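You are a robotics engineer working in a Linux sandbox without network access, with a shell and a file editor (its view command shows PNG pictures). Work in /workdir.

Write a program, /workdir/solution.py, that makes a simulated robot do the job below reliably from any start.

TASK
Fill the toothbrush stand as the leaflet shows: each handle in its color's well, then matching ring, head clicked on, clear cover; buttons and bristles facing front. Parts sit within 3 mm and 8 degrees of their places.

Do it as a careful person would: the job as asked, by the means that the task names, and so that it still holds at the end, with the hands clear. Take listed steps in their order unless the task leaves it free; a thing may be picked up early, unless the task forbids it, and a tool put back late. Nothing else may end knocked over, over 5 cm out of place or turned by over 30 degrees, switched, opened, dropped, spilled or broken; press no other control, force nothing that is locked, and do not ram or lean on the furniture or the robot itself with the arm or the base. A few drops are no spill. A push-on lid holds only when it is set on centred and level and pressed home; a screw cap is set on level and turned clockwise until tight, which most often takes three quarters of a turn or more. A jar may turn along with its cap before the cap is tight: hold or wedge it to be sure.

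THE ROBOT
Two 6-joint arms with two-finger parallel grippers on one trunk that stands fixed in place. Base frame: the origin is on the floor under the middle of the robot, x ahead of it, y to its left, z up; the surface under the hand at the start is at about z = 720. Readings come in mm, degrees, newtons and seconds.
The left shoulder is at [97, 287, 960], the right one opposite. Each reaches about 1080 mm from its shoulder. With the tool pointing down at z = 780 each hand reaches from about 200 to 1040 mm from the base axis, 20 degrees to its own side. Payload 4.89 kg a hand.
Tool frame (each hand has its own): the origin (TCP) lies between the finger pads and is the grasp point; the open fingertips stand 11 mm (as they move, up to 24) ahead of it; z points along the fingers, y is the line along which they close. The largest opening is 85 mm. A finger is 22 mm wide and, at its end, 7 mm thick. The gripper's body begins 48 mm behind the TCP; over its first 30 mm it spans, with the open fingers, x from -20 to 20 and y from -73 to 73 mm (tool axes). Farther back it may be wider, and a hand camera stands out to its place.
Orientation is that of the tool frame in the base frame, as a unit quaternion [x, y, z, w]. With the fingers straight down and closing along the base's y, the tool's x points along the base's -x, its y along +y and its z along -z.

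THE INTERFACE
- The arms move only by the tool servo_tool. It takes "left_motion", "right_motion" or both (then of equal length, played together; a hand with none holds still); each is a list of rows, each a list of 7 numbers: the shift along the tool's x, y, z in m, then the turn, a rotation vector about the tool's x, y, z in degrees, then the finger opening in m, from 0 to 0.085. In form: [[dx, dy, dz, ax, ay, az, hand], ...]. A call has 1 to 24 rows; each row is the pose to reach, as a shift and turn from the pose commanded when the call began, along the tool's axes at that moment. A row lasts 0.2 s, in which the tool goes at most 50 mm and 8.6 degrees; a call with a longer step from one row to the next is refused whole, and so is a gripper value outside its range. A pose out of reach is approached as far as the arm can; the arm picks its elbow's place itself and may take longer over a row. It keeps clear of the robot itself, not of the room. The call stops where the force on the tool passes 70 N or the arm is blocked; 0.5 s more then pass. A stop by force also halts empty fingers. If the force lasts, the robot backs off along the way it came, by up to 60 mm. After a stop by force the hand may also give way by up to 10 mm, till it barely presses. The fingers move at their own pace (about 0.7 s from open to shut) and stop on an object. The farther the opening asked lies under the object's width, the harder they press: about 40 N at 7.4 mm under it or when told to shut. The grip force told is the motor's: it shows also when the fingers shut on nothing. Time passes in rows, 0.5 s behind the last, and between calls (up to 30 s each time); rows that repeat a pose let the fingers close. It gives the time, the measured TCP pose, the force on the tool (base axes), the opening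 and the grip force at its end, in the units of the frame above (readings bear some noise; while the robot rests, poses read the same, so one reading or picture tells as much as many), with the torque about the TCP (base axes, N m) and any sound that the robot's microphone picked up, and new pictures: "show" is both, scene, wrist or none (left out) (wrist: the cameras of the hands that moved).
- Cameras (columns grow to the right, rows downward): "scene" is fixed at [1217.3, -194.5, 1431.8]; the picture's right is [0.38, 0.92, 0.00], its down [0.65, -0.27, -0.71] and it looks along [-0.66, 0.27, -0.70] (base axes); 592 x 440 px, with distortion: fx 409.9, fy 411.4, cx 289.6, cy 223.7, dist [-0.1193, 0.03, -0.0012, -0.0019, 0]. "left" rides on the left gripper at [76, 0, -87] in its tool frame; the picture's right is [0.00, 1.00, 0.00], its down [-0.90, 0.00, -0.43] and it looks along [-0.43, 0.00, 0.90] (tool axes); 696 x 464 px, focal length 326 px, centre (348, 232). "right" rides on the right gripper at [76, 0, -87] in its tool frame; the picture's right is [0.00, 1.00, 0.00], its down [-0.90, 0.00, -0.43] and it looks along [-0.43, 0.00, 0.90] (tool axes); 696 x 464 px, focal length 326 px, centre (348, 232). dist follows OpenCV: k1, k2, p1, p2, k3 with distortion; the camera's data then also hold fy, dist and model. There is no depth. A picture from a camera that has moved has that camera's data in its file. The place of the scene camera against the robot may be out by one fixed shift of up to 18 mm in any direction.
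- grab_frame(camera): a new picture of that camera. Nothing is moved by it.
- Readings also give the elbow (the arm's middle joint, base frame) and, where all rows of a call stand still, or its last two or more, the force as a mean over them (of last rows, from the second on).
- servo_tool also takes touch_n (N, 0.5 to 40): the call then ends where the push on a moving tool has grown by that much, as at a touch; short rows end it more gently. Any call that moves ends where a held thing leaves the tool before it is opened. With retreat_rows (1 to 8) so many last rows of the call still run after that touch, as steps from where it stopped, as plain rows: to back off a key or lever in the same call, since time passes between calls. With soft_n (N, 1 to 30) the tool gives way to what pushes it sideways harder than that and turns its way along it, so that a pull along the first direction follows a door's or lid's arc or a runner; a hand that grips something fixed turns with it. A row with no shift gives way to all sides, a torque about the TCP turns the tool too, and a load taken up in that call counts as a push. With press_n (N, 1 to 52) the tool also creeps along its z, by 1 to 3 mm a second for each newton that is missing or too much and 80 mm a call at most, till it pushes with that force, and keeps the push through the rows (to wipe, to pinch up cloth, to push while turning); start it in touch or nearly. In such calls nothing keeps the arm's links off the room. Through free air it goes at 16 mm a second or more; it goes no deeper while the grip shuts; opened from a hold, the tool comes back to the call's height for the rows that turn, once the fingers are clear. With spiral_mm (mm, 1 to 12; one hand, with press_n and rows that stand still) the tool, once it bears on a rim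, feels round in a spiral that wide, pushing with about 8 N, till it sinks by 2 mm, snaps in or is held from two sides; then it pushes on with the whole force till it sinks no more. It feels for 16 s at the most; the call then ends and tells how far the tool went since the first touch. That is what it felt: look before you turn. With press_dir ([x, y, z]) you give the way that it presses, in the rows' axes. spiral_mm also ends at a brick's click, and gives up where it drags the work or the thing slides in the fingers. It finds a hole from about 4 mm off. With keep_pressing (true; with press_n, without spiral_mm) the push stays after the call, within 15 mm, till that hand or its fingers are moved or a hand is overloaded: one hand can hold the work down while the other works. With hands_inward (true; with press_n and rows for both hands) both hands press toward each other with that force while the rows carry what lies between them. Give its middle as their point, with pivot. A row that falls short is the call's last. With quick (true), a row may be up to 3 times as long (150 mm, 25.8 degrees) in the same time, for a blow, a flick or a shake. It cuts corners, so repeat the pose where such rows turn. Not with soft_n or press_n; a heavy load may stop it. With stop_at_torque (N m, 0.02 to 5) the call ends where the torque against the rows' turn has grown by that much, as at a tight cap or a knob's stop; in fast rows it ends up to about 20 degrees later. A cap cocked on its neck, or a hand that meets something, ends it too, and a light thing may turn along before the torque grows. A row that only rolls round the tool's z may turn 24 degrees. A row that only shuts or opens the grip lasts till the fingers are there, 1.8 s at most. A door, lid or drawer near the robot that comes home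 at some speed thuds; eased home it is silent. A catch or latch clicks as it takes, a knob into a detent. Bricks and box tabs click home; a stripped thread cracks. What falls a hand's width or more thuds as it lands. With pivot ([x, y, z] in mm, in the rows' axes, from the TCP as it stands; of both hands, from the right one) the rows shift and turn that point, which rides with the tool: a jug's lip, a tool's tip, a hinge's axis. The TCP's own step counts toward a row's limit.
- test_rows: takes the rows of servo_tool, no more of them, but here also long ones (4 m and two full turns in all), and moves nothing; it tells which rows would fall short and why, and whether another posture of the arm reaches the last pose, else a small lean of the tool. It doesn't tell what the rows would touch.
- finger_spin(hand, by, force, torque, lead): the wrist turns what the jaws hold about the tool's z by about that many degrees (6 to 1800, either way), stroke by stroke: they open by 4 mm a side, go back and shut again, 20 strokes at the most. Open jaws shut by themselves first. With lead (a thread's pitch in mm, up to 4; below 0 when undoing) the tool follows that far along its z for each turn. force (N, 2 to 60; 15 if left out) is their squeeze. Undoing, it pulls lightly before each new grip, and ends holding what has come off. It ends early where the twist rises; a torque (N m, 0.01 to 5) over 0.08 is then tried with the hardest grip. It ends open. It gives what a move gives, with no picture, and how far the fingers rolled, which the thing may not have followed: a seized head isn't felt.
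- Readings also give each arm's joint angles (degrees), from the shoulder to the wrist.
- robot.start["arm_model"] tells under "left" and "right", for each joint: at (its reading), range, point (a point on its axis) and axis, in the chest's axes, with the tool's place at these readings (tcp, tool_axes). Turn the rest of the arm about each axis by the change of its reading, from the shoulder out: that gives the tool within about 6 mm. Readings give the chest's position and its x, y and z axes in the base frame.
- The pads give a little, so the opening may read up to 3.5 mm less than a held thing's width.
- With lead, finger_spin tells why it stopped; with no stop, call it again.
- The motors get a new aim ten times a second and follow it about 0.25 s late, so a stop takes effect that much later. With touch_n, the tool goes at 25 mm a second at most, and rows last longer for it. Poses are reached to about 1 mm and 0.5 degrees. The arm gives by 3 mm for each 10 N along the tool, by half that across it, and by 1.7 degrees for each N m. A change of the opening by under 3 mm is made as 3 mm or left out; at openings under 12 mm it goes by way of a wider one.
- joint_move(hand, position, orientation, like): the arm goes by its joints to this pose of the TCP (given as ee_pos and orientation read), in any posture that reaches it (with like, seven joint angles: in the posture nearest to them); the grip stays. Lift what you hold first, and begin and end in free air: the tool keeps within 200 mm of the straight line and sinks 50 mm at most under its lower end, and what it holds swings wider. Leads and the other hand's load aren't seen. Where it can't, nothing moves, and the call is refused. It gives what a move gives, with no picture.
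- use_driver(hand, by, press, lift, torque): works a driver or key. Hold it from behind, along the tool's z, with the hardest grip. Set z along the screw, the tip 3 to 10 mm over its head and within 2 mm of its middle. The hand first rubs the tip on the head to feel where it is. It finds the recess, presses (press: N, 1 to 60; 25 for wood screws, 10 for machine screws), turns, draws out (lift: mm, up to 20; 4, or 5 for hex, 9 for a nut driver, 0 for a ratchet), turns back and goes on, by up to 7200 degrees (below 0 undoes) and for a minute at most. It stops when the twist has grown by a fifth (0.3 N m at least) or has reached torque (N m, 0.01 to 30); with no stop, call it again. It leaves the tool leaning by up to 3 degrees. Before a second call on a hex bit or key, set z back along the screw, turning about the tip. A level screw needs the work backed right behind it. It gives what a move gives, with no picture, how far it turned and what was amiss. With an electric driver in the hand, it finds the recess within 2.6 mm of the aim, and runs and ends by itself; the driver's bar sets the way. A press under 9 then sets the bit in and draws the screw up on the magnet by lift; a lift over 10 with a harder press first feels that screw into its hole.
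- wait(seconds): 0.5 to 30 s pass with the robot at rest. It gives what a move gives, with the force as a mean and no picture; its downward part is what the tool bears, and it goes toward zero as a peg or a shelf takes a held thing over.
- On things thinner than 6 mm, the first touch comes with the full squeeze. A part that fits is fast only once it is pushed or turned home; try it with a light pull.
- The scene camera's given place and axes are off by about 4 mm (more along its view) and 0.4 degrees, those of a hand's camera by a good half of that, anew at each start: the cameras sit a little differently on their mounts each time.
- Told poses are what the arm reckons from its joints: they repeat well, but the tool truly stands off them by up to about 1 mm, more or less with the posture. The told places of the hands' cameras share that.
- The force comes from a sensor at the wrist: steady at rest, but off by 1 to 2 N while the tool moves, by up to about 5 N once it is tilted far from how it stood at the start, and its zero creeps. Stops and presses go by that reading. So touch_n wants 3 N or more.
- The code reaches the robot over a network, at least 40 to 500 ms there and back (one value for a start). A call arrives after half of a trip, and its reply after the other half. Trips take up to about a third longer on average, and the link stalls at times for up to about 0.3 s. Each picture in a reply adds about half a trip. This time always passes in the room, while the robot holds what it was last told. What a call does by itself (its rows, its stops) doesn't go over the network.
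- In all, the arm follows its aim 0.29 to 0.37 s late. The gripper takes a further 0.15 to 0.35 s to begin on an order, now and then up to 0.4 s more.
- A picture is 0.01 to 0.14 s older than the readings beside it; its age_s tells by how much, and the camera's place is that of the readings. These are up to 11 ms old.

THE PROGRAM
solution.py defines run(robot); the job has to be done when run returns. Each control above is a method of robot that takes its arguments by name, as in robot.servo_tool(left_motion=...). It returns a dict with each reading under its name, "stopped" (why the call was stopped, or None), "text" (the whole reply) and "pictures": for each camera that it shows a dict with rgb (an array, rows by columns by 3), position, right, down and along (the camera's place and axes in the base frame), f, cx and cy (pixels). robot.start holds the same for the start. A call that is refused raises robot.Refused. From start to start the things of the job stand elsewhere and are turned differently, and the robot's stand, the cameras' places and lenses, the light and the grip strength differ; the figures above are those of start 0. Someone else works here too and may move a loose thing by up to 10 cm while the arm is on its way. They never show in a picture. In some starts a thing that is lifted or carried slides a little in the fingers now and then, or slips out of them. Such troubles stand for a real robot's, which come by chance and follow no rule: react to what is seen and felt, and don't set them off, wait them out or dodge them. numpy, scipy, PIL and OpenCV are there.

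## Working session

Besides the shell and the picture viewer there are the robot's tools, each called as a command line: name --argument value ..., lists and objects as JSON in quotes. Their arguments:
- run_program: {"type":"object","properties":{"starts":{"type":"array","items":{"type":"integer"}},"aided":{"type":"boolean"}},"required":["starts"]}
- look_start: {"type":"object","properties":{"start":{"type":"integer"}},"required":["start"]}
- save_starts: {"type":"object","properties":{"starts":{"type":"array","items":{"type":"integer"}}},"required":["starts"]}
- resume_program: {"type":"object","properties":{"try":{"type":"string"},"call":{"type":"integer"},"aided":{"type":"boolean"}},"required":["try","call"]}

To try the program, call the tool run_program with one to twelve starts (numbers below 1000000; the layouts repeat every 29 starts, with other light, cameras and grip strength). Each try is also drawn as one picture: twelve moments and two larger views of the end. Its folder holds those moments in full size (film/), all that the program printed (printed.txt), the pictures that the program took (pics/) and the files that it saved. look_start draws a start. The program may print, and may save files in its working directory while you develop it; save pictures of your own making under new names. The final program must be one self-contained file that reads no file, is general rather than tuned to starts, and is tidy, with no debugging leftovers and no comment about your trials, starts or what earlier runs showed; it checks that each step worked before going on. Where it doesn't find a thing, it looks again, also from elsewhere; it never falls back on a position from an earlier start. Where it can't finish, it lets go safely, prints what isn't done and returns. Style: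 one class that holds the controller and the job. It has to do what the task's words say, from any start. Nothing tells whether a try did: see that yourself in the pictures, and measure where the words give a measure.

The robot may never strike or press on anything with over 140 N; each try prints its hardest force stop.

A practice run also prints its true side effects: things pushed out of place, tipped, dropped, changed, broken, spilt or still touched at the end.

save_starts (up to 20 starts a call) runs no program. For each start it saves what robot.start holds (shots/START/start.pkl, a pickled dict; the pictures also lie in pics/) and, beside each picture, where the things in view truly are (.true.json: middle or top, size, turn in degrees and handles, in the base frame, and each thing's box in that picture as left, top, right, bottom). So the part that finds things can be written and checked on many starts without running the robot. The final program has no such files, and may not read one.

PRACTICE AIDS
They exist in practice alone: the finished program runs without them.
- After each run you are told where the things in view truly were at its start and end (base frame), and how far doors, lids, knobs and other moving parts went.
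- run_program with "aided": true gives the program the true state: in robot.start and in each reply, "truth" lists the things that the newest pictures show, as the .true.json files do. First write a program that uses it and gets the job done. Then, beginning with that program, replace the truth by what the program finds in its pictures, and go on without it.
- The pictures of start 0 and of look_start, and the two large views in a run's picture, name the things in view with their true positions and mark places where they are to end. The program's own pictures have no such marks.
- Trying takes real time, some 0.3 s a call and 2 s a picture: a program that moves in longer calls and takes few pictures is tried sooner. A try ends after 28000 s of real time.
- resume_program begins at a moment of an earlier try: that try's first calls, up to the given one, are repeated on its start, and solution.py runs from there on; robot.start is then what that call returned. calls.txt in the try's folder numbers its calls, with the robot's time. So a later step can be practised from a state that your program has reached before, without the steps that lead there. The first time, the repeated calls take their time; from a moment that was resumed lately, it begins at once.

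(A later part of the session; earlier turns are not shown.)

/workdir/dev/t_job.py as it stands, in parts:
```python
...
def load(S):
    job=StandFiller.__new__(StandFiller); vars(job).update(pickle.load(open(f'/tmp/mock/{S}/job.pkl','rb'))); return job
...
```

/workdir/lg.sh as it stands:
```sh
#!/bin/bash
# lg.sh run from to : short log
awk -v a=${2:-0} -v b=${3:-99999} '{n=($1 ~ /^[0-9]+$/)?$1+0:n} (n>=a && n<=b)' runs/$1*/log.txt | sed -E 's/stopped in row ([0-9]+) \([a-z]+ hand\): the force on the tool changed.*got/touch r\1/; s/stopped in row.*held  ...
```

```bash
cd /workdir && ./lg.sh 016_start3 585 760 | grep -v "^ <"
```

```text
 585 best_fit (<green ring 768.5,-36.2,856.4 y106.4 T0.0@0> 0.98) y17 T0 d[ 0.5 -0.2 -0.6] 
 585 > fill (head pink) t=1055
 589 best_fit (< head 589.9,-136,767.9 y26.9 T0.0@138> 0.86) y25 T0 d[-0.1 1. -0.1] 
 589 plan_for <plan right c10 pos[-2.49 0. 30.9 ] tilt8 cam-0 to pink>
 593 fit_part (< head 590.3,-136.7,767.9 y26.9 T0.0@139> 0.87) y25 T0 d[ 0.3 0.3 -0.1]
 604 fit_part (<pink handle 582.8,-40.7,808.8 y0.2 T0.5@104> 0.72) y7 T0 d[ 0.8 0.3 -0.2]
 604 aim  y0 T0 d[ 0.7 0.9 -0.3]
 610 lower  h=12.9 F[ 0.4 0. -0.1] grip 13.7 37.7
 621 ! None snap F[-0.6, -1.6, 29.4]
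 623 click  h=-5.9 F[ 0.5 -0.2 4. ] grip 13.7 37.7
 629 best_fit (< head 582.5,-40.5,898.5 y0.4 T0.3@-145> 0.85) y0 T0 d[0.5 0.5 0.5] 
 629 > fill (head blue) t=1117
 633 best_fit (< head 650.7,-136.9,768.1 y-40.6 T0.0@130> 0.82) y-40 T0 d[0.7 0.1 0.1] 
 633 plan_for <plan right c16 pos[-2.16 1.24 30.9 ] tilt8 cam-30 to blue>
 636 fit_part (< head 649.5,-136.4,768.1 y-40.6 T0.0@132> 0.96) y-40 T0 d[-0.5 0.6 0.1]
 647 fit_part (<blue handle 645,-39.1,808.2 y1.7 T0.3@102> 0.69) y2 T0 d[-0. 0.9 -0.8]
 647 aim  y-5 T1 d[ 0.2 -0.3 -0. ]
 651 lower  h=12.3 F[ 0.5 0.1 -0.2] grip 12.7 37.7
 658 ! None snap F[-1.3, -1.6, 18.6]
 660 click  h=1.0 F[ 0.3 -0.4 2.9] grip 12.7 37.9
 666 best_fit (< head 644.9,-39.5,898.1 y-6.4 T1.2@-65> 0.84) y-6 T1 d[-0.1 0.5 1.1] 
 666 > fill (head yellow) t=1172
 670 best_fit (< head 710.6,-136.7,768.1 y11 T0.0@129> 0.86) y10 T0 d[0.6 1.3 0.1] 
 670 plan_for <plan right c28 pos[ 0. 0. 31.07] tilt0 cam30 to yellow>
 673 fit_part (< head 710.4,-137.1,768.1 y11 T0.0@131> 0.84) y10 T0 d[0.4 0.9 0.1]
 684 fit_part (<yellow handle 706.7,-37.7,808.4 y0.4 T0.3@122> 0.79) y1 T0 d[ 0.7 1.3 -0.6]
 684 aim  y4 T0 d[ 0.8 -0.2 0.2]
 690 lower  h=12.5 F[ 0.1 -0.2 -0.3] grip 12.7 37.5
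 697 ! None snap F[-1.1, -1.5, 17.2]
 699 click  h=0.8 F[-0.4 -0.3 3.1] grip 12.7 38.0
 705 best_fit (< head 707,-38.3,898.5 y6.4 T1.1@-98> 0.89) y6 T1 d[1. 0.7 1.5] 
 705 > fill (head green) t=1227
 709 best_fit (< head 770.4,-136.8,768.1 y54.8 T0.0@131> 0.89) y55 T0 d[0.4 0.2 0.1] 
 709 plan_for <plan right c19 pos[-2.16 1.24 30.9 ] tilt8 cam-30 to green>
 712 fit_part (< head 770.5,-137.1,768.1 y54.8 T0.0@129> 0.92) y55 T0 d[ 0.5 -0.1 0.1]
 723 fit_part (<green handle 768.6,-36.6,808.4 y3.3 T0.5@118> 0.71) y3 T0 d[ 0.6 0.4 -0.6]
 723 aim  y-6 T1 d[0.7 1.2 0.1]
 729 lower  h=12.0 F[ 0.7 0. -0.3] grip 12.5 37.9
 736 ! None snap F[0.7, -0.3, 17.3]
 738 click  h=0.9 F[0.7 0. 3.8] grip 12.5 37.8
 744 best_fit (< head 768.7,-35.8,897.5 y-5 T0.4@48> 0.90) y-6 T0 d[0.7 1.2 0.5] 
 744 > fill (cover pink) t=1284
 748 best_fit (< cover 446.4,-159.5,774.7 y90 T0.0@81> 0.82) y20 T0 d[ 0.4 0.5 -0.3] [-4, 90, -4, 91, 23, 1]
 748 plan_for <plan right c0 pos[ 0. 0. 75.49] tilt0 cam-165 trueFalse to pink>
 751 fit_part (< cover 445.6,-159.3,774.7 y90 T0.0@85> 0.78) y20 T0 d[-0.4 0.7 -0.3]
```

```bash
cd /workdir && W=120 ./lg.sh 016_start25 60 420 | grep -v "^ <" | head -n 110
```

```text
 60 fit_part (<pink handle 714.7,669.5,800.9 y15 T0.0@0> 0.95) y15 T0 d[-1.3 -0.5 -2.1]
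 71 fit_part (<pink handle 510.6,458.4,859.4 y45.1 T0.8@-10> 0.83) y45 T0 d[-0.4 -0.6 -1.6]
 71 aim  y45 T0 d[ 0.5 0.1 -1.2]
 77 lower  h=-0.4 F[0.4 0.5 0.6] grip 26.8 37.0
 83 best_fit (<pink handle 510.8,459,806.6 y45.1 T0.3@102> 0.60) y45 T0 d[-1.2 -1. -2.4] 
 83 > fill (handle blue) t=177
 87 best_fit (<blue handle 432.2,387,801.1 y84.7 T0.0@56> 0.72) y85 T0 d[-0.8 0. -1.9] 
 87 plan_for <plan left c11 pos[ 0. 0. 111.45] tilt0 cam-0 to blue>
 90 fit_part (<blue handle 432.5,387,801.1 y84.7 T0.0@56> 0.95) y85 T0 d[-0.5 -0. -1.9]
 101 fit_part (<blue handle 554.4,503.7,860.0 y44.9 T0.3@-94> 0.75) y45 T0 d[-0.6 -0.3 -2. ]
 101 aim  y45 T0 d[-0.1 0.1 -2. ]
 107 lower  h=-0.6 F[-0.1 0. 0.9] grip 26.8 36.9
 113 best_fit (<blue handle 554.7,502.7,806.8 y45.2 T0.4@92> 0.64) y45 T0 d[-1.3 -0.3 -2.2] 
 113 > fill (handle yellow) t=222
 117 best_fit (<yellow handle 767.9,723.2,800.7 y104.7 T0.0@100> 0.67) y105 T0 d[-1.1 0.2 -2.3] 
 117 plan_for <plan left c12 pos[ 0. 0. 111.45] tilt0 cam-30 to yellow>
 120 fit_part (<yellow handle 768.2,723,800.7 y104.7 T0.0@101> 0.87) y105 T0 d[-0.8 0. -2.3]
 130 fit_part (<yellow handle 598.6,548,860.0 y44.9 T0.6@-113> 0.32) y48 T1 d[-0.4 -1. 19. ]
 130 aim  y48 T1 d[-0. -0.7 19. ]
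 138 lower  h=19.8 F[3.8 3.7 2.1] grip 26.4 37.0
 140 fit_part (<yellow handle 601.1,541.7,859.3 y44.9 T1.1@3> 0.38) y49 T3 d[ 1.1 -2.3 18.3]
 140 aim  y49 T3 d[ 0.6 -2.5 18.2]
 148 lower  h=19.1 F[-0.1 4.8 2. ] grip 26.8 37.0
 150 fit_part (<yellow handle 601.8,540.2,859.3 y44.9 T0.5@-3> 0.33) y50 T3 d[ 0.8 -2.8 17.3]
 150 aim  y50 T3 d[ 1.4 -2.7 17.1]
 158 lower  h=18.1 F[0.6 5.2 2. ] grip 26.4 36.9
 159 put False
 161 fit_part (<yellow handle 682.9,417.9,838.1 y-45.2 T0.8@-132> 0.47) y-40 T3 d[-3.1 -1.1 16.1]
 161 aim  y-40 T3 d[-4. -0.2 15.6]
 167 lower  h=18.2 F[ 0.4 0.3 -0.4] grip 26.4 36.8
 169 fit_part (<yellow handle 682.3,418.6,837.6 y-44.6 T0.2@-128> 0.51) y-40 T2 d[-2.7 -1.4 16.6]
 169 aim  y-40 T2 d[-2.4 -1.4 16.8]
 175 lower  h=17.6 F[-0.1 0.3 0.4] grip 26.4 36.8
 177 fit_part (<yellow handle 682.4,418.9,837.1 y-44.6 T0.3@-46> 0.52) y-40 T2 d[-2.6 -1.1 15.1]
 177 aim  y-40 T2 d[-2.2 -0.7 15.6]
 183 lower  h=12.2 F[0.2 0.1 1.5] grip 26.4 37.2
 184 put False
 186 fit_part (<yellow handle 866.2,616.9,837.2 y-30 T0.2@176> 0.66) y-27 T1 d[-3.8 -2.1 10.2]
 186 aim  y-27 T1 d[-3.6 -2.2 10.4]
 192 lower  h=11.6 F[0.4 0.2 0.6] grip 26.4 37.1
 194 fit_part (<yellow handle 866.6,616.8,837.4 y-30 T0.3@76> 0.66) y-27 T1 d[-4.4 -2.2 10.4]
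 194 aim  y-27 T1 d[-4.3 -2.5 10.5]
 200 lower  h=11.4 F[0.3 0. 0.9] grip 26.4 37.0
 202 fit_part (<yellow handle 867.6,617,837.9 y-30 T0.3@165> 0.65) y-27 T1 d[-4.4 -3. 9.9]
 202 aim  y-27 T1 d[-4.7 -2.7 10. ]
 208 lower  h=11.2 F[ 0.2 -0.2 0.4] grip 26.4 37.1
 209 put False
 210 ! LEFT F[0.5, -0.1, -0.1]
 210 travel ([503.05 240.19 879.05]) -> False
 210 put False
 210 set_aside False
 211 ! None thud, thud F[0.3, 0.1, 0]
 227 survey 
 231 best_fit (<yellow handle 617.7,354,801.2 y-44.5 T0.0@-62> 0.17) y-108 T90 d[-211.3 413. 787.2] 
 231 measure False
 248 survey 
 250 travel ([540.72 235.08 861.35]) -> False
 252 best_fit (<yellow handle 617.5,354.3,801.2 y-25.6 T0.0@-50> 0.15) y-108 T90 d[-211.5 413.3 787.2] 
 252 measure False
 272 survey 
 277 best_fit (<yellow handle 617.3,352.5,801.2 y178.3 T0.0@-66> 0.13) y-108 T90 d[-211.7 411.5 787.2] 
 277 measure False
 294 survey 
 298 best_fit (<yellow handle 607.7,398.1,787.8 y-81.9 T39.7@101> 0.19) y-108 T90 d[-221.3 457.1 773.8] 
 298 measure False
 316 survey 
 320 best_fit (<yellow handle 616.9,352.6,801.2 y163.6 T0.0@-175> 0.17) y-108 T90 d[-212.1 411.6 787.2] 
 320 measure False
 320 > fill (handle green) t=678
 323 travel ([365.9 239.34 871.15]) -> False
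 326 best_fit (<green handle 378.5,334.4,800.9 y-9.5 T0.6@15> 0.76) y-10 T0 d[-1.5 0.4 -2.1] 
 326 plan_for <plan left c5 pos[ 0. 0. 111.45] tilt0 cam-0 to green>
 329 fit_part (<green handle 378.6,333.7,800.9 y-9.5 T0.6@15> 0.85) y-10 T0 d[-1.4 -0.3 -2.1]
 340 fit_part (<green handle 639.3,588.3,859.7 y45.1 T1.2@-114> 0.82) y45 T1 d[-0.7 -0.7 -2.3]
 340 aim  y45 T1 d[-0. -0.8 -2.3]
 342 lower  h=-0.5 F[-1.1 -0.7 7.3] grip 26.8 36.3
 348 best_fit (<green handle 639.7,586.9,806.9 y44.5 T0.5@104> 0.53) y44 T0 d[-1.3 -1.1 -2.1] 
 348 > fill (handle yellow) t=729
 353 best_fit (<yellow handle 616.8,352.3,801.2 y160.9 T0.0@2> 0.18) y-108 T90 d[-212.2 411.3 787.2] 
 353 measure False
 370 survey 
 375 best_fit (<yellow handle 565.3,522.6,792.2 y-173.7 T54.8@-148> 0.18) y-108 T90 d[-263.7 581.6 778.2] 
 375 measure False
 395 survey 
 400 best_fit (<yellow handle 617.4,352.3,801.2 y179.1 T0.0@-73> 0.13) y-108 T90 d[-211.6 411.3 787.2] 
 400 measure False
 417 survey 
```

```bash
cd /workdir && cat > dev/tr.py <<'EOF'
"""tr.py RUN name from to : per call the tool and the truth of a thing"""
import sys,pickle,glob,numpy as np
calls=pickle.load(open(glob.glob(f'/workdir/runs/{sys.argv[1]}*/calls.pkl')[0],'rb')); name=sys.argv[2]
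for n in range(int(sys.argv[3]),int(sys.argv[4])+1):
    f,k,r=calls[n]; h='left' if 'left_motion' in k or k.get('camera')=='left' else 'right'
    if h+'_ee_pos' not in r: print(n,f); continue
    p=np.array(r[h+'_ee_pos']); c=[t for t in r.get('truth') or () if all(w in t['name'] for w in name.split())]
    t=min(c,key=lambda t:np.linalg.norm(t['centre']-p),default=None)
    rows=len(k.get(h+'_motion',()))
    print(n,f[:4],rows,k.get('touch_n',''),f"t{r['t']:.1f}",p.round(1),'w',r[h+'_grip_width'],r[h+'_finger_force'],'F',r[h+'_contact_force'],t and (t['centre'],t['yaw'],t['tilt']),(r.get('stopped') or '')[:40],r.get('heard') or '')
EOF
python dev/tr.py 016_start3 "pink handle" 73 86; python dev/tr.py 016_start3 "pink handle" 230 240;  python dev/tr.py 016_start3 "pink handle" 270 275; python dev/tr.py 016_start25 "yellow handle" 122 131;  python dev/tr.py 016_start25 "yellow handle" 207 212
```

```text
73 grab_frame
74 serv 4 7 t179.6 [879.  -33.3 848. ] w 42.5 0.0 F [-0.4, -0.1, 0.3] ([880.0, -32.0, 803.0], -30.0, 0)  
75 serv 2  t180.7 [879.1 -33.4 847.9] w 42.5 0.0 F [-0.4, -0.4, 0.5] ([880.0, -32.0, 803.0], -30.0, 0)  
76 serv 2  t181.8 [879.9 -32.8 848. ] w 42.5 0.1 F [-0.7, 0.3, 0.2] ([880.0, -32.0, 803.0], -30.0, 0)  
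77 serv 2  t183.0 [879.3 -33.8 848.1] w 42.5 0.1 F [-0.9, 0.0, -0.1] ([880.0, -32.0, 803.0], -30.0, 0)  
78 serv 2  t184.1 [879.4 -32.7 848. ] w 42.5 0.1 F [-0.6, -0.5, 0.3] ([880.0, -32.0, 803.0], -30.0, 0)  
79 serv 2 5 t185.2 [879.  -33.4 842.9] w 42.5 0.0 F [0.0, -0.3, 0.5] ([880.0, -32.0, 803.0], -30.0, 0)  
80 serv 2  t186.9 [879.1 -33.5 842.9] w 26.9 38.3 F [0.3, -0.5, 0.7] ([879.0, -32.0, 803.0], -30.0, 1)  
81 serv 4  t188.4 [879.2 -33.1 863.4] w 26.9 38.4 F [-0.1, 0.0, -0.2] ([880.0, -32.0, 803.0], -32.0, 1)  
82 serv 4  t189.9 [879.1 -33.  917.9] w 26.9 38.0 F [-0.5, -0.4, -0.9] ([880.0, -32.0, 857.0], -32.0, 1)  
83 serv 15  t193.6 [587.8 -38.5 902.1] w 26.9 37.5 F [-0.5, 0.0, -0.4] ([588.0, -38.0, 842.0], -2.0, 1)  
84 grab_frame
85 serv 2 7 t195.5 [588.3 -38.4 881.2] w 26.9 37.7 F [-0.4, -0.1, -0.3] ([587.0, -37.0, 821.0], -2.0, 0)  
86 serv 9 9 t197.1 [588.5 -38.2 868.9] w 26.9 37.9 F [-0.9, 0.2, 1.7] ([588.0, -37.0, 809.0], -2.0, 0) stopped in row 5 (right hand): the force 
230 serv 2  t413.5 [582.6 -40.6 854.6] w 42.5 0.1 F [-0.2, 0.3, 0.3] ([582.0, -42.0, 809.0], 1.0, 0)  
231 serv 2  t414.6 [582.  -41.3 854. ] w 42.5 0.1 F [-0.1, 0.0, 0.2] ([582.0, -42.0, 809.0], 1.0, 0)  
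232 serv 2  t415.7 [582.8 -42.2 854. ] w 42.5 0.1 F [-0.1, 0.1, -0.3] ([582.0, -42.0, 809.0], 1.0, 0)  
233 serv 2  t416.8 [582.6 -40.8 853.8] w 42.5 0.1 F [-0.3, -0.6, -0.1] ([582.0, -42.0, 809.0], 1.0, 0)  
234 serv 2 5 t417.9 [582.5 -40.6 849.9] w 42.5 0.0 F [-0.5, -0.2, 0.9] ([582.0, -42.0, 809.0], 1.0, 0)  
235 serv 2  t419.6 [582.5 -40.6 850. ] w 26.9 37.6 F [-0.6, -0.7, 0.7] ([582.0, -41.0, 809.0], 1.0, 0)  
236 serv 4  t421.2 [582.5 -40.6 869.5] w 26.4 37.7 F [-0.3, -0.1, -0.4] ([582.0, -42.0, 809.0], 6.0, 1)  
237 serv 4  t422.7 [581.8 -41.1 924.5] w 26.4 37.7 F [-0.2, 0.0, -0.8] ([581.0, -42.0, 864.0], 6.0, 1)  
238 serv 4  t424.2 [587.8 -36.9 903.3] w 26.4 38.5 F [-0.2, -0.2, -0.1] ([587.0, -38.0, 842.0], 5.0, 1)  
239 grab_frame
240 serv 2 7 t425.6 [586.5 -37.  897.5] w 26.4 37.7 F [-0.4, -0.3, 1.1] ([586.0, -38.0, 837.0], 5.0, 1) stopped in row 1 (right hand): the force 
270 serv 2  t458.2 [ 548.5 -186.1  864.6] w 26.4 37.5 F [-0.3, -0.1, -0.3] ([548.0, -187.0, 804.0], -40.0, 1)  
271 serv 6 9 t459.4 [ 548.5 -186.   863.5] w 26.4 37.5 F [0.1, -0.3, 0.7] ([548.0, -187.0, 803.0], -40.0, 1) stopped in row 3 (right hand): the force 
272 serv 2  t460.5 [ 548.2 -186.6  883.6] w 26.4 37.3 F [-0.5, -0.6, -0.7] ([548.0, -187.0, 823.0], -40.0, 1)  
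273 serv 7  t462.3 [ 683.7 -186.1  883.4] w 14.4 0.1 F [-0.6, 0.1, 0.4] ([646.0, -185.0, 803.0], -40.0, 0) stopped in row 7 (right hand): the held  
274 serv 2  t464.4 [ 683.8 -186.1  883.3] w 85.2 0.1 F [-0.9, 0.1, 0.1] ([645.0, -185.0, 803.0], -40.0, 0)  
275 serv 14  t468.0 [ 418.7 -117.8 1104.4] w 85.2 0.1 F [-0.1, 0.0, 0.7] ([645.0, -185.0, 803.0], -40.0, 0)  
122 serv 2  t238.1 [768.3 722.9 847.5] w 41.6 0.1 F [0.5, 0.0, 0.3] ([769.0, 723.0, 803.0], 105.0, 0)  
123 serv 2  t239.2 [768.2 722.8 846.5] w 41.6 0.1 F [0.3, -0.1, 0.4] ([769.0, 723.0, 803.0], 105.0, 0)  
124 serv 2 5 t240.3 [768.6 722.6 841.2] w 41.6 0.0 F [0.0, 0.0, 0.0] ([769.0, 723.0, 803.0], 105.0, 0)  
125 serv 2  t241.8 [767.9 723.7 841.3] w 26.8 37.0 F [0.0, -0.1, 0.3] ([769.0, 723.0, 803.0], 105.0, 0)  
126 serv 4  t243.2 [768.7 723.7 862. ] w 26.4 36.6 F [0.2, -0.2, 1.1] ([768.0, 723.0, 803.0], 108.0, 0)  
127 serv 4  t244.8 [768.4 723.8 916.1] w 26.4 37.2 F [0.2, 0.1, -1.2] ([768.0, 723.0, 857.0], 108.0, 1)  
128 serv 12  t247.8 [599.4 546.1 901.7] w 26.4 37.1 F [-0.4, 0.1, -0.5] ([599.0, 547.0, 842.0], 49.0, 1)  
129 serv 2  t248.9 [598.9 548.4 900.6] w 26.4 37.2 F [0.2, -0.3, -0.6] ([599.0, 549.0, 841.0], 48.0, 1)  
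130 grab_frame
131 serv 2 7 t250.7 [599.1 547.  881.9] w 26.4 37.1 F [1.7, 0.3, -0.9] ([599.0, 547.0, 823.0], 48.0, 0)  
207 serv 2  t388.4 [866.9 618.4 859.5] w 26.4 37.0 F [0.1, 0.2, -0.5] ([871.0, 619.0, 809.0], -27.0, 1)  
208 serv 6 9 t389.9 [867.3 618.1 853.2] w 26.4 37.1 F [0.2, -0.2, 0.4] ([871.0, 619.0, 803.0], -27.0, 1) stopped in row 5 (left hand): the force  
209 serv 3  t391.2 [867.  618.1 878.6] w 26.4 36.9 F [-0.1, 0.2, -1.2] ([871.0, 619.0, 828.0], -27.0, 1)  
210 serv 19  t394.9 [552.1 258.4 887.6] w 14.8 0.0 F [0.5, -0.1, -0.1] ([600.0, 125.0, 734.0], -67.0, 90) stopped in row 16 (left hand): the held  
211 serv 2  t396.8 [552.  258.3 887.9] w 85.2 0.0 F [0.3, 0.1, 0.0] ([829.0, -59.0, 14.0], -108.0, 90)  thud, thud
212 serv 20  t401.5 [ 451.1  285.3 1103.3] w 85.2 0.1 F [-0.1, 0.1, -0.4] ([829.0, -59.0, 14.0], -108.0, 90)  
```

```bash
cd /workdir && W=120 ./lg.sh 016_start25 440 760 | grep -v "^ <" | grep -v "fit_part" | grep -E "head|lower|click|!|aim|False|plan" | head -n 80
```

```text
 444 measure False
 448 plan_for <plan left c2 pos[ 0. 0. 26.35] tilt0 cam135 trueFalse to pink>
 459 aim  y157 T0 d[-1.2 -0.1 -1.3]
 465 lower  h=0.4 F[-0.2 -0.5 1.4] grip 20.4 21.5
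 475 plan_for <plan left c0 pos[ 0. 0. 26.35] tilt0 cam-165 trueFalse to blue>
 488 aim  y30 T0 d[-0.9 -0.4 -0.9]
 493 lower  h=0.3 F[ 0.1 -0.2 0.7] grip 20.0 22.3
 503 plan_for <plan left c0 pos[ 0. 0. 26.35] tilt0 cam-165 trueFalse to green>
 517 aim  y60 T1 d[-1.3 -0.3 -1.4]
 523 lower  h=0.4 F[-0.2 0.1 0.8] grip 20.4 21.8
 529 > fill (head pink) t=1104
 533 best_fit (< head 583.5,391,766.8 y70.5 T0.0@84> 0.88) y70 T0 d[-1.5 0. -1.2] 
 533 plan_for <plan left c21 pos[-8.44 0. 30.12] tilt8 cam-0 to pink>
 548 aim  y49 T0 d[-0.7 1.2 -1.8]
 554 lower  h=11.3 F[ 0. -0.1 -1. ] grip 13.6 37.2
 561 ! None snap F[-0.2, 0.5, 19.7]
 562 click  h=-0.4 F[0.4 0.3 4.7] grip 13.6 36.7
 568 best_fit (< head 508.8,456.2,895.4 y49.4 T0.3@-22> 0.89) y49 T0 d[-1.2 0.2 -1.6] 
 568 > fill (head blue) t=1159
 572 best_fit (< head 626.1,433.1,766.5 y5.1 T0.0@165> 0.86) y5 T0 d[-0.9 0.1 -1.5] 
 572 plan_for <plan left c19 pos[-2.16 1.24 30.9 ] tilt8 cam-30 to blue>
 586 aim  y43 T0 d[ 0.1 -0.5 -1.7]
 592 lower  h=11.2 F[ 0.2 -0.1 -0.4] grip 13.2 36.6
 598 ! None snap F[-0.2, -1.2, 16.3]
 600 click  h=0.9 F[-0.1 -0.2 1. ] grip 12.8 36.6
 606 best_fit (< head 551.8,499.9,897.2 y40 T0.2@-6> 0.84) y41 T0 d[-1.2 -0.1 -0.8] 
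 606 > fill (head green) t=1212
 610 best_fit (< head 710.9,517.8,766.5 y98.9 T0.0@154> 0.88) y100 T0 d[-1.1 -0.2 -1.5] 
 610 plan_for <plan left c10 pos[ 0. 0. 31.07] tilt0 cam-15 to green>
 624 aim  y51 T0 d[-0.4 0.4 -1.5]
 630 lower  h=10.3 F[-0.6 -0.2 -1.1] grip 12.8 36.5
 637 ! None snap F[-1.6, -0.6, 18.6]
 639 click  h=-0.4 F[ 0.6 -0.3 2.9] grip 12.8 37.1
 645 best_fit (< head 639.8,587.3,895.6 y51.9 T0.7@16> 0.94) y51 T1 d[-1.2 -0.7 -1.4] 
 650 plan_for <plan left c0 pos[ 0. 0. 75.49] tilt0 cam180 trueFalse to pink>
 660 aim  y-110 T1 d[-1. -0.5 -1.9]
 666 lower  h=-0.7 F[-0.1 -0.2 1.3] grip 26.8 16.8
 676 plan_for <plan left c1 pos[ 0. 0. 75.49] tilt0 cam-165 trueFalse to blue>
 690 aim  y-20 T0 d[-1. 0.1 -1.3]
 693 lower  h=-0.9 F[-0.3 -0.4 1.6] grip 26.8 16.9
 703 plan_for <plan left c35 pos[17.34 -0. 47.72] tilt98 cam180 to < cover 768.7,517.7,743.9 y-40.6 T90.0@-41>>
 718 aim  y-131 T90 d[-0.8 0.4 -1.9]
 724 lower  h=-0.9 F[ 0. -0.3 0.9] grip 26.8 17.7
 730 plan_for <plan left c67 pos[13.87 -0. 76.64] tilt52 cam-0 trueFalse to green>
 745 aim  y-58 T1 d[ 0.9 1.6 -1.3]
 752 ! stopped in row 2 (left hand): it sank and bears again, or is held from two sides; the commanded pose is now the m
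 752 lower  h=0.4 F[-2. -1.7 0.4] grip 26.4 18.0
```

```bash
cd /workdir && W=130 ./lg.sh 016_start11 60 520 | grep -v "^ <" | head -n 120
```

```text
 65 survey 
 65 > fill (handle pink) t=158
 70 best_fit (<pink handle 929,15.6,808.0 y-29.8 T0.0@-38> 0.60) y-30 T0 d[-1. -2.4 5. ] 
 70 plan_for <plan right c23 pos[ 4. -0. 110.65] tilt23 cam-0 to pink>
 73 fit_part (<pink handle 928.1,14.6,808.0 y-29.8 T0.0@-44> 0.94) y-30 T0 d[-1.9 -3.4 5. ]
 84 fit_part (<pink handle 636.4,12.4,866.2 y-0.1 T0.7@-158> 0.70) y-5 T0 d[-0.6 -2.6 5.2]
 84 aim  y-5 T0 d[-0.3 -3.2 5.6]
 90 lower  h=-0.1 F[ 0.8 -0.9 1. ] grip 26.7 44.0
 96 best_fit (<pink handle 635.7,13.6,809.9 y-6.2 T0.3@58> 0.62) y-6 T0 d[-0.3 0.6 0.9] 
 96 plan_for <plan right c3 pos[ 0. 0. 111.45] tilt0 cam-0 to pink>
 99 fit_part (<pink handle 636,14,809.9 y-6.2 T0.3@58> 0.68) y-6 T0 d[0. 1. 0.9]
 110 fit_part (<pink handle 637.6,12.2,869.4 y-0.1 T0.1@161> 0.82) y0 T1 d[-0.4 1.2 3.4]
 110 aim  y0 T1 d[-0.8 1.2 1.1]
 116 lower  h=-2.2 F[-1.2 0.4 5. ] grip 26.7 44.0
 122 best_fit (<pink handle 636.3,12.7,809.6 y0.2 T0.2@37> 0.65) y0 T0 d[-0.7 0.7 0.6] 
 122 plan_for <plan right c4 pos[ 0. 0. 111.45] tilt0 cam-0 to pink>
 125 fit_part (<pink handle 636.8,13.3,809.6 y0.2 T0.2@37> 0.72) y0 T0 d[-0.2 1.3 0.6]
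 136 fit_part (<pink handle 637.6,11.5,869.7 y0.2 T0.6@43> 0.80) y0 T0 d[-0.4 0.5 3.7]
 136 aim  y0 T0 d[-0.8 0.8 1.3]
 142 lower  h=-2.5 F[-0.7 1.2 2.5] grip 26.7 43.5
 148 best_fit (<pink handle 636.5,12.6,809.2 y-0.6 T0.2@45> 0.67) y0 T0 d[-0.5 0.6 0.2] 
 148 plan_for <plan right c4 pos[ 0. 0. 111.45] tilt0 cam-0 to pink>
 151 fit_part (<pink handle 636.6,13.6,809.2 y-0.6 T0.2@45> 0.75) y0 T0 d[-0.4 1.6 0.2]
 162 fit_part (<pink handle 637.6,12.5,869.1 y-0.6 T0.5@79> 0.78) y0 T0 d[-0.4 1.5 3.1]
 162 aim  y0 T0 d[-0.8 1.8 0.5]
 168 lower  h=-2.2 F[-0.6 0.6 2. ] grip 26.7 43.7
 174 best_fit (<pink handle 636.7,12.6,809.4 y-0.5 T0.2@41> 0.65) y0 T0 d[-0.3 0.6 0.4] 
 174 plan_for <plan right c4 pos[ 0. 0. 111.45] tilt0 cam-0 to pink>
 177 fit_part (<pink handle 637,13.3,809.4 y-0.5 T0.2@41> 0.73) y0 T0 d[-0. 1.3 0.4]
 185 fit_part (<pink handle 637.1,12.7,869.3 y0 T0.5@115> 0.82) y0 T0 d[0.1 0.7 3.3]
 185 aim  y0 T0 d[-0.3 0.9 0.9]
 189 lower  h=-2.2 F[-1.5 -0.1 3.2] grip 26.7 44.1
 195 best_fit (<pink handle 636.2,12.5,809.5 y0.3 T0.3@44> 0.65) y0 T0 d[-0.8 0.5 0.5] 
 195 plan_for <plan right c4 pos[ 0. 0. 111.45] tilt0 cam-0 to pink>
 198 fit_part (<pink handle 636.4,13.4,809.5 y0.2 T0.3@44> 0.72) y0 T0 d[-0.6 1.4 0.5]
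 209 fit_part (<pink handle 637.2,11.7,869.0 y0.2 T0.1@40> 0.81) y0 T0 d[0.2 0.7 3. ]
 209 aim  y0 T0 d[-0.1 1. 0.8]
 212 lower  h=-2.3 F[-1.5 0.9 4.5] grip 26.7 43.6
 218 best_fit (<pink handle 636.6,12.6,809.4 y-0.5 T0.3@37> 0.66) y0 T0 d[-0.4 0.6 0.4] 
 218 plan_for <plan right c4 pos[ 0. 0. 111.45] tilt0 cam-0 to pink>
 221 fit_part (<pink handle 636.9,13.5,809.4 y-0.5 T0.3@37> 0.71) y0 T0 d[-0.1 1.5 0.4]
 232 fit_part (<pink handle 636.2,12.5,868.6 y-0 T1.2@29> 0.82) y0 T1 d[0.2 1.5 2.6]
 232 aim  y0 T1 d[-0. 1.6 0.1]
 238 lower  h=-2.4 F[-1.3 0.8 4.6] grip 26.7 43.3
 244 best_fit (<pink handle 636.4,12.4,809.5 y-0.2 T0.2@30> 0.65) y0 T0 d[-0.6 0.4 0.5] 
 244 plan_for <plan right c4 pos[ 0. 0. 111.45] tilt0 cam-0 to pink>
 247 fit_part (<pink handle 636.9,13.3,809.5 y-0.2 T0.2@30> 0.71) y0 T0 d[-0.1 1.3 0.5]
 258 fit_part (<pink handle 637,11.8,869.0 y-0.2 T0.7@22> 0.79) y-1 T1 d[0. 0.8 3. ]
 258 aim  y-1 T1 d[-0.3 1.2 0.8]
 264 lower  h=-2.6 F[-0.5 0.6 2.1] grip 26.7 43.3
 270 best_fit (<pink handle 636.3,12.3,809.5 y-0.9 T0.3@29> 0.65) y-1 T0 d[-0.7 0.3 0.5] 
 270 plan_for <plan right c4 pos[ 0. 0. 111.45] tilt0 cam-0 to pink>
 273 fit_part (<pink handle 636.8,13.2,809.5 y-0.9 T0.3@29> 0.78) y-1 T0 d[-0.2 1.2 0.5]
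 284 fit_part (<pink handle 637.2,11.7,869.6 y-0.3 T0.6@39> 0.81) y0 T0 d[0.2 0.7 3.6]
 284 aim  y0 T0 d[-0.1 0.8 1. ]
 290 lower  h=-2.1 F[-1. 0.8 3.8] grip 26.7 43.6
 296 best_fit (<pink handle 636.7,12.9,809.6 y-0.2 T0.2@24> 0.67) y0 T0 d[-0.3 0.9 0.6] 
 296 plan_for <plan right c4 pos[ 0. 0. 111.45] tilt0 cam-0 to pink>
 299 fit_part (<pink handle 637.2,13.4,809.6 y-0.2 T0.2@24> 0.70) y0 T0 d[0.2 1.4 0.6]
 310 fit_part (<pink handle 637.4,12.3,869.2 y0.3 T0.2@51> 0.79) y0 T0 d[0.4 1.3 3.2]
 310 aim  y0 T0 d[-0.2 1.9 1.1]
 316 lower  h=-2.6 F[-1.3 0.6 3.4] grip 26.7 44.2
 322 best_fit (<pink handle 636.8,12.7,809.6 y-0.4 T0.2@43> 0.66) y0 T0 d[-0.2 0.7 0.6] 
 322 plan_for <plan right c4 pos[ 0. 0. 111.45] tilt0 cam-0 to pink>
 325 fit_part (<pink handle 637.1,13.6,809.6 y-0.4 T0.2@44> 0.72) y0 T0 d[0.1 1.6 0.6]
 336 fit_part (<pink handle 637.1,12.4,869.0 y0.1 T0.6@49> 0.80) y0 T0 d[0.1 1.4 3. ]
 336 aim  y0 T0 d[-0.4 1.9 0.8]
 341 lower  h=-2.3 F[-1.5 2.6 3.8] grip 26.7 44.0
 347 best_fit (<pink handle 636.5,12.5,809.4 y-0 T0.3@43> 0.66) y0 T0 d[-0.5 0.5 0.4] 
 347 plan_for <plan right c4 pos[ 0. 0. 111.45] tilt0 cam-0 to pink>
 350 fit_part (<pink handle 636.9,13.2,809.4 y-0 T0.3@43> 0.76) y0 T0 d[-0.1 1.2 0.4]
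 361 fit_part (<pink handle 636.7,11.9,869.2 y-0 T0.4@60> 0.79) y0 T0 d[-0.3 0.9 3.2]
 361 aim  y0 T0 d[-0.7 1. 0.7]
 367 lower  h=-2.4 F[-1.1 0.6 4.4] grip 26.7 43.2
 373 best_fit (<pink handle 636.8,12.4,809.4 y-0.9 T0.3@57> 0.64) y-1 T0 d[-0.2 0.4 0.4] 
 373 plan_for <plan right c4 pos[ 0. 0. 111.45] tilt0 cam-0 to pink>
 376 fit_part (<pink handle 637,13.3,809.4 y-0.9 T0.3@57> 0.75) y-1 T0 d[-0. 1.3 0.4]
 387 fit_part (<pink handle 637.2,11.8,869.2 y-0.2 T0.5@102> 0.80) y0 T0 d[0.2 0.8 3.2]
 387 aim  y0 T0 d[-0.3 1.1 0.9]
 393 lower  h=-2.3 F[-2.1 2.4 1.6] grip 26.7 44.0
 399 best_fit (<pink handle 636.2,12.5,809.5 y0.3 T0.2@38> 0.64) y0 T0 d[-0.8 0.5 0.5] 
 399 plan_for <plan right c4 pos[ 0. 0. 111.45] tilt0 cam-0 to pink>
 402 fit_part (<pink handle 636.7,13.3,809.5 y0.3 T0.2@38> 0.78) y0 T0 d[-0.3 1.3 0.5]
 413 fit_part (<pink handle 637.1,11.7,868.6 y-0.2 T0.4@69> 0.81) y0 T0 d[0.1 0.7 3.6]
 413 aim  y0 T0 d[-0.2 1. 1.3]
 419 lower  h=-2.6 F[-1.5 0.4 4.2] grip 26.7 43.3
 421 > fill (handle blue) t=758
 425 best_fit (<blue handle 530.1,17.1,808.0 y39.7 T0.0@29> 0.66) y40 T0 d[ 0.1 -0.9 5. ] 
 425 plan_for <plan right c9 pos[ 0. 0. 111.45] tilt0 cam-30 to blue>
 428 fit_part (<blue handle 529.9,16.7,808.0 y39.7 T0.0@28> 0.82) y40 T0 d[-0.1 -1.3 5. ]
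 439 fit_part (<blue handle 699.8,12.5,867.5 y-0.3 T0.6@-73> 0.50) y0 T0 d[-0.2 -0.5 5.5]
 439 aim  y0 T0 d[-1. -0.8 4.8]
 445 lower  h=0.4 F[-0.3 0.2 -0.2] grip 26.7 44.3
 451 best_fit (<blue handle 698.2,12.2,810.0 y0.4 T0.4@77> 0.67) y0 T0 d[-0.8 -0.8 1. ] 
 451 plan_for <plan right c8 pos[ 0. 0. 111.45] tilt0 cam-30 to blue>
 454 fit_part (<blue handle 698.9,13.2,810.0 y0.4 T0.4@77> 0.79) y0 T0 d[-0.1 0.2 1. ]
 465 fit_part (<blue handle 699.3,13.3,868.2 y0.4 T0.8@-46> 0.53) y0 T1 d[1.3 1.3 2.2]
 465 aim  y0 T1 d[0.5 1. 0.9]
 471 lower  h=-2.6 F[1. 2. 1.6] grip 26.7 43.9
 477 best_fit (<blue handle 698.5,12.2,810.1 y0.7 T0.4@75> 0.67) y1 T0 d[-0.5 0.2 1.1] 
 477 plan_for <plan right c8 pos[ 0. 0. 111.45] tilt0 cam-30 to blue>
 480 fit_part (<blue handle 699.2,13.1,810.1 y0.7 T0.4@75> 0.79) y1 T0 d[0.2 1.1 1.1]
 487 fit_part (<blue handle 699.2,12.3,868.2 y-0.2 T0.4@1> 0.55) y0 T0 d[1.2 1.3 2.2]
 487 aim  y0 T0 d[0.3 1. 0.9]
 493 lower  h=-2.6 F[0.7 2.6 2.3] grip 26.7 43.8
 499 best_fit (<blue handle 698.5,12.3,810.1 y0.2 T0.4@67> 0.68) y0 T0 d[-0.5 0.3 1.1] 
 499 plan_for <plan right c8 pos[ 0. 0. 111.45] tilt0 cam-30 to blue>
 502 fit_part (<blue handle 699.1,13.1,810.1 y0.2 T0.4@67> 0.78) y0 T0 d[0.1 1.1 1.1]
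 513 fit_part (<blue handle 699.2,12.2,868.1 y-0.3 T0.3@71> 0.44) y0 T0 d[1.2 1.2 2.1]
 513 aim  y0 T0 d[0.2 1.1 0.8]
 519 lower  h=-2.8 F[-0.7 0.3 2.5] grip 26.7 43.4
```

```bash
cd /workdir && for r in 11 3 10 25; do grep -E "fit_stand|feel_stand|touch r|! stopped" runs/016_start$r/log.txt | head -n 8 | awk '$1<70' | cut -c1-250 | sed -E 's/stopped in row.*got//'; echo; done; python dev/tr.py 016_start11 "pink handle" 18 27 | cut -c1-200
```

```text
  19   fit_stand () -> <stand [730.08  11.99 765.49] 0.16 [-1.48 -0.99 -1.    0.04  0.11  0.05]> [0.0s]
  23     !  None at [730.1, 11.9, 790.8] F[0.7, 0.8, 0.5]
  25   feel_stand () -> 765.74 [0.0s]
  25   fit_stand () -> <stand [730.07  11.99 765.74] 0.16 [-1.48 -0.9  -1.23  0.04  0.1   0.05]> [0.0s]
  41   fit_stand () -> <stand [729.71  12.33 771.62] -0.08 [1.42 3.57 1.78 0.19 0.1  0.05]> [0.0s]
  48   feel_stand () -> None [0.0s]
  65   fit_stand () -> <stand [728.92  11.68 771.62] -0.09 []> [0.0s]

  18   fit_stand () -> <stand [680.12 -37.11 764.24] 0.06 [ 1.84 -1.48 -0.63  0.22  0.03 -0.02]> [0.0s]
  22     !  None at [679.9, -36.9, 790.0] F[0.0, -0.2, 0.8]
  24   feel_stand () -> 764.94 [0.0s]
  24   fit_stand () -> <stand [680.12 -37.11 764.94] 0.06 [ 1.85 -1.19 -1.25  0.22  0.02 -0.02]> [0.0s]
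  41   fit_stand () -> <stand [680.47 -36.65 766.6 ] 0.11 [ 0.36 -0.82 -0.25 -0.11  0.13  0.07]> [0.0s]
  46     !  None at [680.7, -36.6, 790.5] F[0.0, 0.1, 1.0]
  48   feel_stand () -> 765.44 [0.0s]
  48   fit_stand () -> <stand [680.47 -36.65 765.44] 0.10 [ 0.36 -1.3   0.79 -0.11  0.13  0.07]> [0.0s]

  19   fit_stand () -> <stand [680.75  12.18 764.96] -0.10 [-1.09 -2.01 -1.15  0.15  0.01  0.02]> [0.0s]
  23     !  None at [680.5, 12.4, 790.1] F[0.6, 0.0, -0.7]
  25   feel_stand () -> 765.04 [0.0s]
  25   fit_stand () -> <stand [680.75  12.18 765.04] -0.10 [-1.09 -1.98 -1.22  0.15  0.01  0.02]> [0.0s]
  43   fit_stand () -> <stand [680.7   13.12 765.76] -0.41 [ 0.9  -2.01 -1.03 -0.07 -0.12 -0.11]> [0.0s]
  48     !  None at [680.8, 12.9, 790.2] F[-0.1, 0.2, 1.0]
  50   feel_stand () -> 765.14 [0.0s]
  50   fit_stand () -> <stand [680.7   13.12 765.14] -0.41 [ 0.9  -2.27 -0.47 -0.07 -0.12 -0.11]> [0.0s]

  13   fit_stand () -> <stand [576.88 523.01 769.24] 45.26 [ 0.05  2.69  2.71  0.16 -0.08 -0.1 ]> [0.0s]
  14   feel_stand () -> None [0.1s]
  30   fit_stand () -> <stand [576.68 525.21 765.08] 44.89 [ 0.2   0.45 -0.02  0.25  0.03  0.02]> [0.0s]
  34     !  None at [577.4, 525.6, 789.7] F[-0.4, 0.1, 1.9]
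  36   feel_stand () -> 764.64 [0.0s]
  36   fit_stand () -> <stand [576.68 525.21 764.64] 44.89 [0.21 0.26 0.38 0.25 0.03 0.02]> [0.0s]
  53   fit_stand () -> <stand [576.75 525.16 764.64] 44.93 []> [0.0s]

18 serv 3  t39.3 [729.1  14.7 916.2] w 85.2 0.1 F [0.7, 0.4, 0.0] ([930.0, 18.0, 803.0], -30.0, 0)  
19 grab_frame
20 serv 2  t42.5 [729.1  14.8 916.2] w 13.9 0.0 F [0.6, 0.3, 0.0] ([930.0, 18.0, 803.0], -30.0, 0)  
21 serv 21  t47.5 [730.3  12.3 915. ] w 13.9 0.0 F [0.4, 0.4, -0.1] ([930.0, 18.0, 803.0], -30.0, 0)  
22 serv 6 8 t52.9 [729.9  12.  805.7] w 13.9 0.1 F [0.7, 1.0, 0.0] ([930.0, 18.0, 803.0], -30.0, 0)  
23 serv 13 4 t55.7 [730.1  11.9 790.8] w 13.9 0.1 F [0.7, 0.8, 0.5] ([930.0, 18.0, 803.0], -30.0, 0) stopped in row 10 (left hand): the force 
24 serv 6  t57.7 [729.5  12.2 915.7] w 13.9 0.0 F [0.3, 0.3, -0.2] ([930.0, 18.0, 803.0], -30.0, 0)  
25 serv 2  t59.7 [729.6  12.1 915.4] w 84.9 0.0 F [0.5, 0.4, -0.5] ([930.0, 18.0, 803.0], -30.0, 0)  
26 serv 24  t65.4 [ 564.5  607.9 1145.7] w 84.9 0.2 F [1.0, 0.6, 0.3] ([930.0, 18.0, 803.0], -30.0, 0)  
27 serv 8  t67.8 [ 459.4  685.3 1159.9] w 84.9 0.0 F [1.0, -0.4, -0.6] ([930.0, 18.0, 803.0], -30.0, 0)  
```

```bash
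cd /workdir && W=140 ./lg.sh 016_start11 520 2200 | grep -E "> fill|!|False$|survey" | awk '{printf "%s; ", $0} END {print ""}' | sed -E 's/ +/ /g; s/travel \([^)]*\) -> False/tF/g' | cut -c1-2600; echo; W=130 ./lg.sh 016_start10 60 820 | grep -E "> fill|!|False$|survey" | awk '{printf "%s; ", $0} END {print ""}' | sed -E 's/ +/ /g; s/travel \([^)]*\) -> False/tF/g' | cut -c1-2600
```

```text
 763 > fill (handle yellow) t=1333; 770 take False; 837 > fill (handle green) t=1482; 866 > fill (handle pink) t=1538; 870 > fill (handle blue) t=1546; 874 > fill (ring pink) t=1555; 902 > fill (ring blue) t=1607; 934 survey ; 953 survey ; 970 survey ; 987 survey ; 987 > fill (ring yellow) t=1845; 1011 survey ; 1030 survey ; 1047 survey ; 1064 survey ; 1064 > fill (ring green) t=2083; 1088 survey ; 1107 survey ; 1124 survey ; 1141 survey ; 1141 > fill (ring blue) t=2314; 1165 survey ; 1184 survey ; 1201 survey ; 1218 survey ; 1218 > fill (ring yellow) t=2540; 1242 survey ; 1261 survey ; 1278 survey ; 1295 survey ; 1295 > fill (ring green) t=2774; 1313 take False; 1336 survey ; 1355 survey ; 1372 survey ; 1389 survey ; 1389 > fill (head pink) t=3036; 1434 put False; 1488 put False; 1545 put False; 1599 put False; 1653 put False; 1709 put False; 1766 put False; 1820 put False; 1878 put False; 1931 put False; 1959 ! LEFT F[-0.7, -0.6, -1.6]; 1959 tF; 1959 put False; 1959 set_aside False; 1978 survey ; 2022 put False; 2070 ! None snap F[-1.5, 0.5, 17.8]; 2074 > fill (head pink) t=4719; 2078 > fill (cover pink) t=4725; 

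 67 survey ; 67 > fill (handle pink) t=169; 98 > fill (handle blue) t=240; 124 > fill (handle yellow) t=289; 187 > fill (handle green) t=413; 218 > fill (ring pink) t=475; 249 > fill (ring blue) t=536; 264 take False; 268 measure False; 286 survey ; 316 > fill (ring yellow) t=695; 339 survey ; 357 survey ; 374 survey ; 393 survey ; 393 > fill (ring green) t=921; 421 > fill (ring yellow) t=980; 451 > fill (head pink) t=1037; 483 ! None snap F[-1.2, -1, 19.5]; 491 > fill (head blue) t=1103; 520 ! None snap F[-2.2, -1.6, 26.9]; 528 > fill (head yellow) t=1167; 560 ! None snap F[-2.1, -1.2, 21.6]; 568 > fill (head green) t=1233; 599 ! None snap F[-0.3, -0.6, 15.7]; 607 > fill (cover pink) t=1299; 637 > fill (cover blue) t=1360; 700 ! stopped in row 2 (right hand): it sank and bears again, or is held from two sides; the commanded pose is now the measured o; 706 > fill (cover yellow) t=1520; 784 > fill (cover green) t=1731; 
```

```bash
cd /workdir && W=140 ./lg.sh 016_start10 124 340 | grep -v -E "^ < (cover|head)|fit_part|aim" 
```

```text
 124 best_fit (<blue handle 649.1,13.5,807.9 y-0.2 T0.5@67> 0.63) y0 T0 d[ 0.1 0.5 -1.1] 
 124 > fill (handle yellow) t=289
 128 best_fit (<yellow handle 956,18,801.6 y58.4 T0.0@43> 0.68) y60 T0 d[ 1. -0. -1.4] 
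 128 plan_for <plan left c59 pos[ -4. 0. 110.65] tilt23 cam-0 to yellow>
 135 best_fit (<yellow handle 955.6,17.2,801.2 y64.9 T0.0@45> 0.86) y60 T0 d[ 0.6 -0.8 -1.8] 
 135 plan_for <plan left c29 pos[ -3.86 1.03 110.65] tilt23 cam-15 to yellow>
 155 lower  h=-0.4 F[ 0.6 -1.2 0.5] grip 26.5 41.0
 161 best_fit (<yellow handle 711.5,12.4,806.7 y-5 T0.4@76> 0.62) y-5 T0 d[ 0.5 -0.6 -2.3] 
 161 plan_for <plan left c11 pos[ 0. 0. 111.45] tilt0 cam-30 to yellow>
 181 lower  h=-1.3 F[-0.4 -0.3 5.8] grip 26.9 40.6
 187 best_fit (<yellow handle 712.1,11.8,807.2 y-0.3 T0.2@53> 0.62) y0 T0 d[ 0.1 -1.2 -1.8] 
 187 > fill (handle green) t=413
 192 best_fit (<green handle 405,17.6,801.6 y-54.5 T0.0@-44> 0.68) y-55 T0 d[ 0. -0.4 -1.4] 
 192 plan_for <plan left c9 pos[ 0. 0. 111.45] tilt0 cam-30 to green>
 212 lower  h=-0.6 F[-1.3 -0.5 4.2] grip 26.9 41.0
 218 best_fit (<green handle 773.9,12,806.8 y-0.7 T0.3@88> 0.70) y-1 T0 d[ 0.9 -1. -2.2] 
 218 > fill (ring pink) t=475
 222 best_fit (<pink ring 567.6,-193.7,730.3 y-175.9 T52.9@-90> 0.98) y105 T53 d[ 0.6 -0.7 -0.7] [-0.32, -0.31, -0.74]
 222 plan_for <plan left c37 pos[ 4.67 -0.22 27.1 ] tilt30 cam-3 trueFalse to pink>
 243 lower  h=0.9 F[ 0.4 -1.1 1. ] grip 20.7 24.5
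 249 best_fit (<pink ring 587.3,12.7,856.0 y-120.1 T0.0@0> 1.00) y154 T0 d[ 0.3 -0.3 -1. ] 
 249 > fill (ring blue) t=536
 254 best_fit (<blue ring 880.6,-137.5,735.3 y90 T0.0@62> 0.99) y0 T0 d[ 0.6 -0.5 -0.7] [-0.17, -0.16, -0.24]
 254 plan_for <plan right c30 pos[ 0. 0. 26.35] tilt0 cam-165 trueFalse to blue>
 261 best_fit (<blue ring 880.6,-137.1,735.3 y90 T0.0@43> 0.50) y-5 T0 d[-90.4 -14.1 -0.7] [-0.22, -0.22, 0.45]
 261 plan_for <plan right c0 pos[ 0. 0. 26.35] tilt0 cam-165 trueFalse to blue>
 264 take False
 268 best_fit (<blue ring 880.6,-137.1,735.3 y90 T0.0@43> 0.00) y-5 T0 d[-90.4 -14.1 -0.7] [-0.34]
 268 measure False
 286 survey 
 <blue ring 971.7,-124.8,735.2 y90 T0.0@-163> y-5 T0 d[ 0.7 -1.8 -0.8]
 <yellow ring 516.3,-197.8,723.2 y90 T0.0@-122> y64 T0 d[-0.7 1.2 -0.8]
 <green ring 814.9,-138,735.2 y90 T0.0@-160> y0 T0 d[-0.1 -1. -0.8]
 290 best_fit (<blue ring 972.1,-121.8,735.7 y90 T0.0@148> 0.74) y-5 T0 d[ 1.1 1.2 -0.3] [-0.39, -0.39, 0.08]
 290 plan_for <plan right c23 pos[ 1.41 0.38 27.53] tilt15 cam-165 trueFalse to blue>
 310 lower  h=0.6 F[-0.6 -0.6 1.4] grip 21.2 32.1
 316 best_fit (<blue ring 649,13.8,856.1 y104.6 T0.0@0> 1.00) y10 T0 d[ 1. 0.8 -0.9] 
 316 > fill (ring yellow) t=695
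 320 best_fit (<yellow ring 517,-197.8,724.5 y84.3 T140.4@20> 0.80) y64 T0 d[-0. 1.2 0.5] [-0.44, -0.42, 0.16]
 320 plan_for 
 339 survey 
 <yellow ring 516.3,-196.7,728.3 y75.8 T35.7@-157> y64 T0 d[-0.7 2.3 4.3]
 <green ring 814.2,-136.6,737.7 y93.3 T40.0@180> y0 T0 d[-0.8 0.4 1.7]
```

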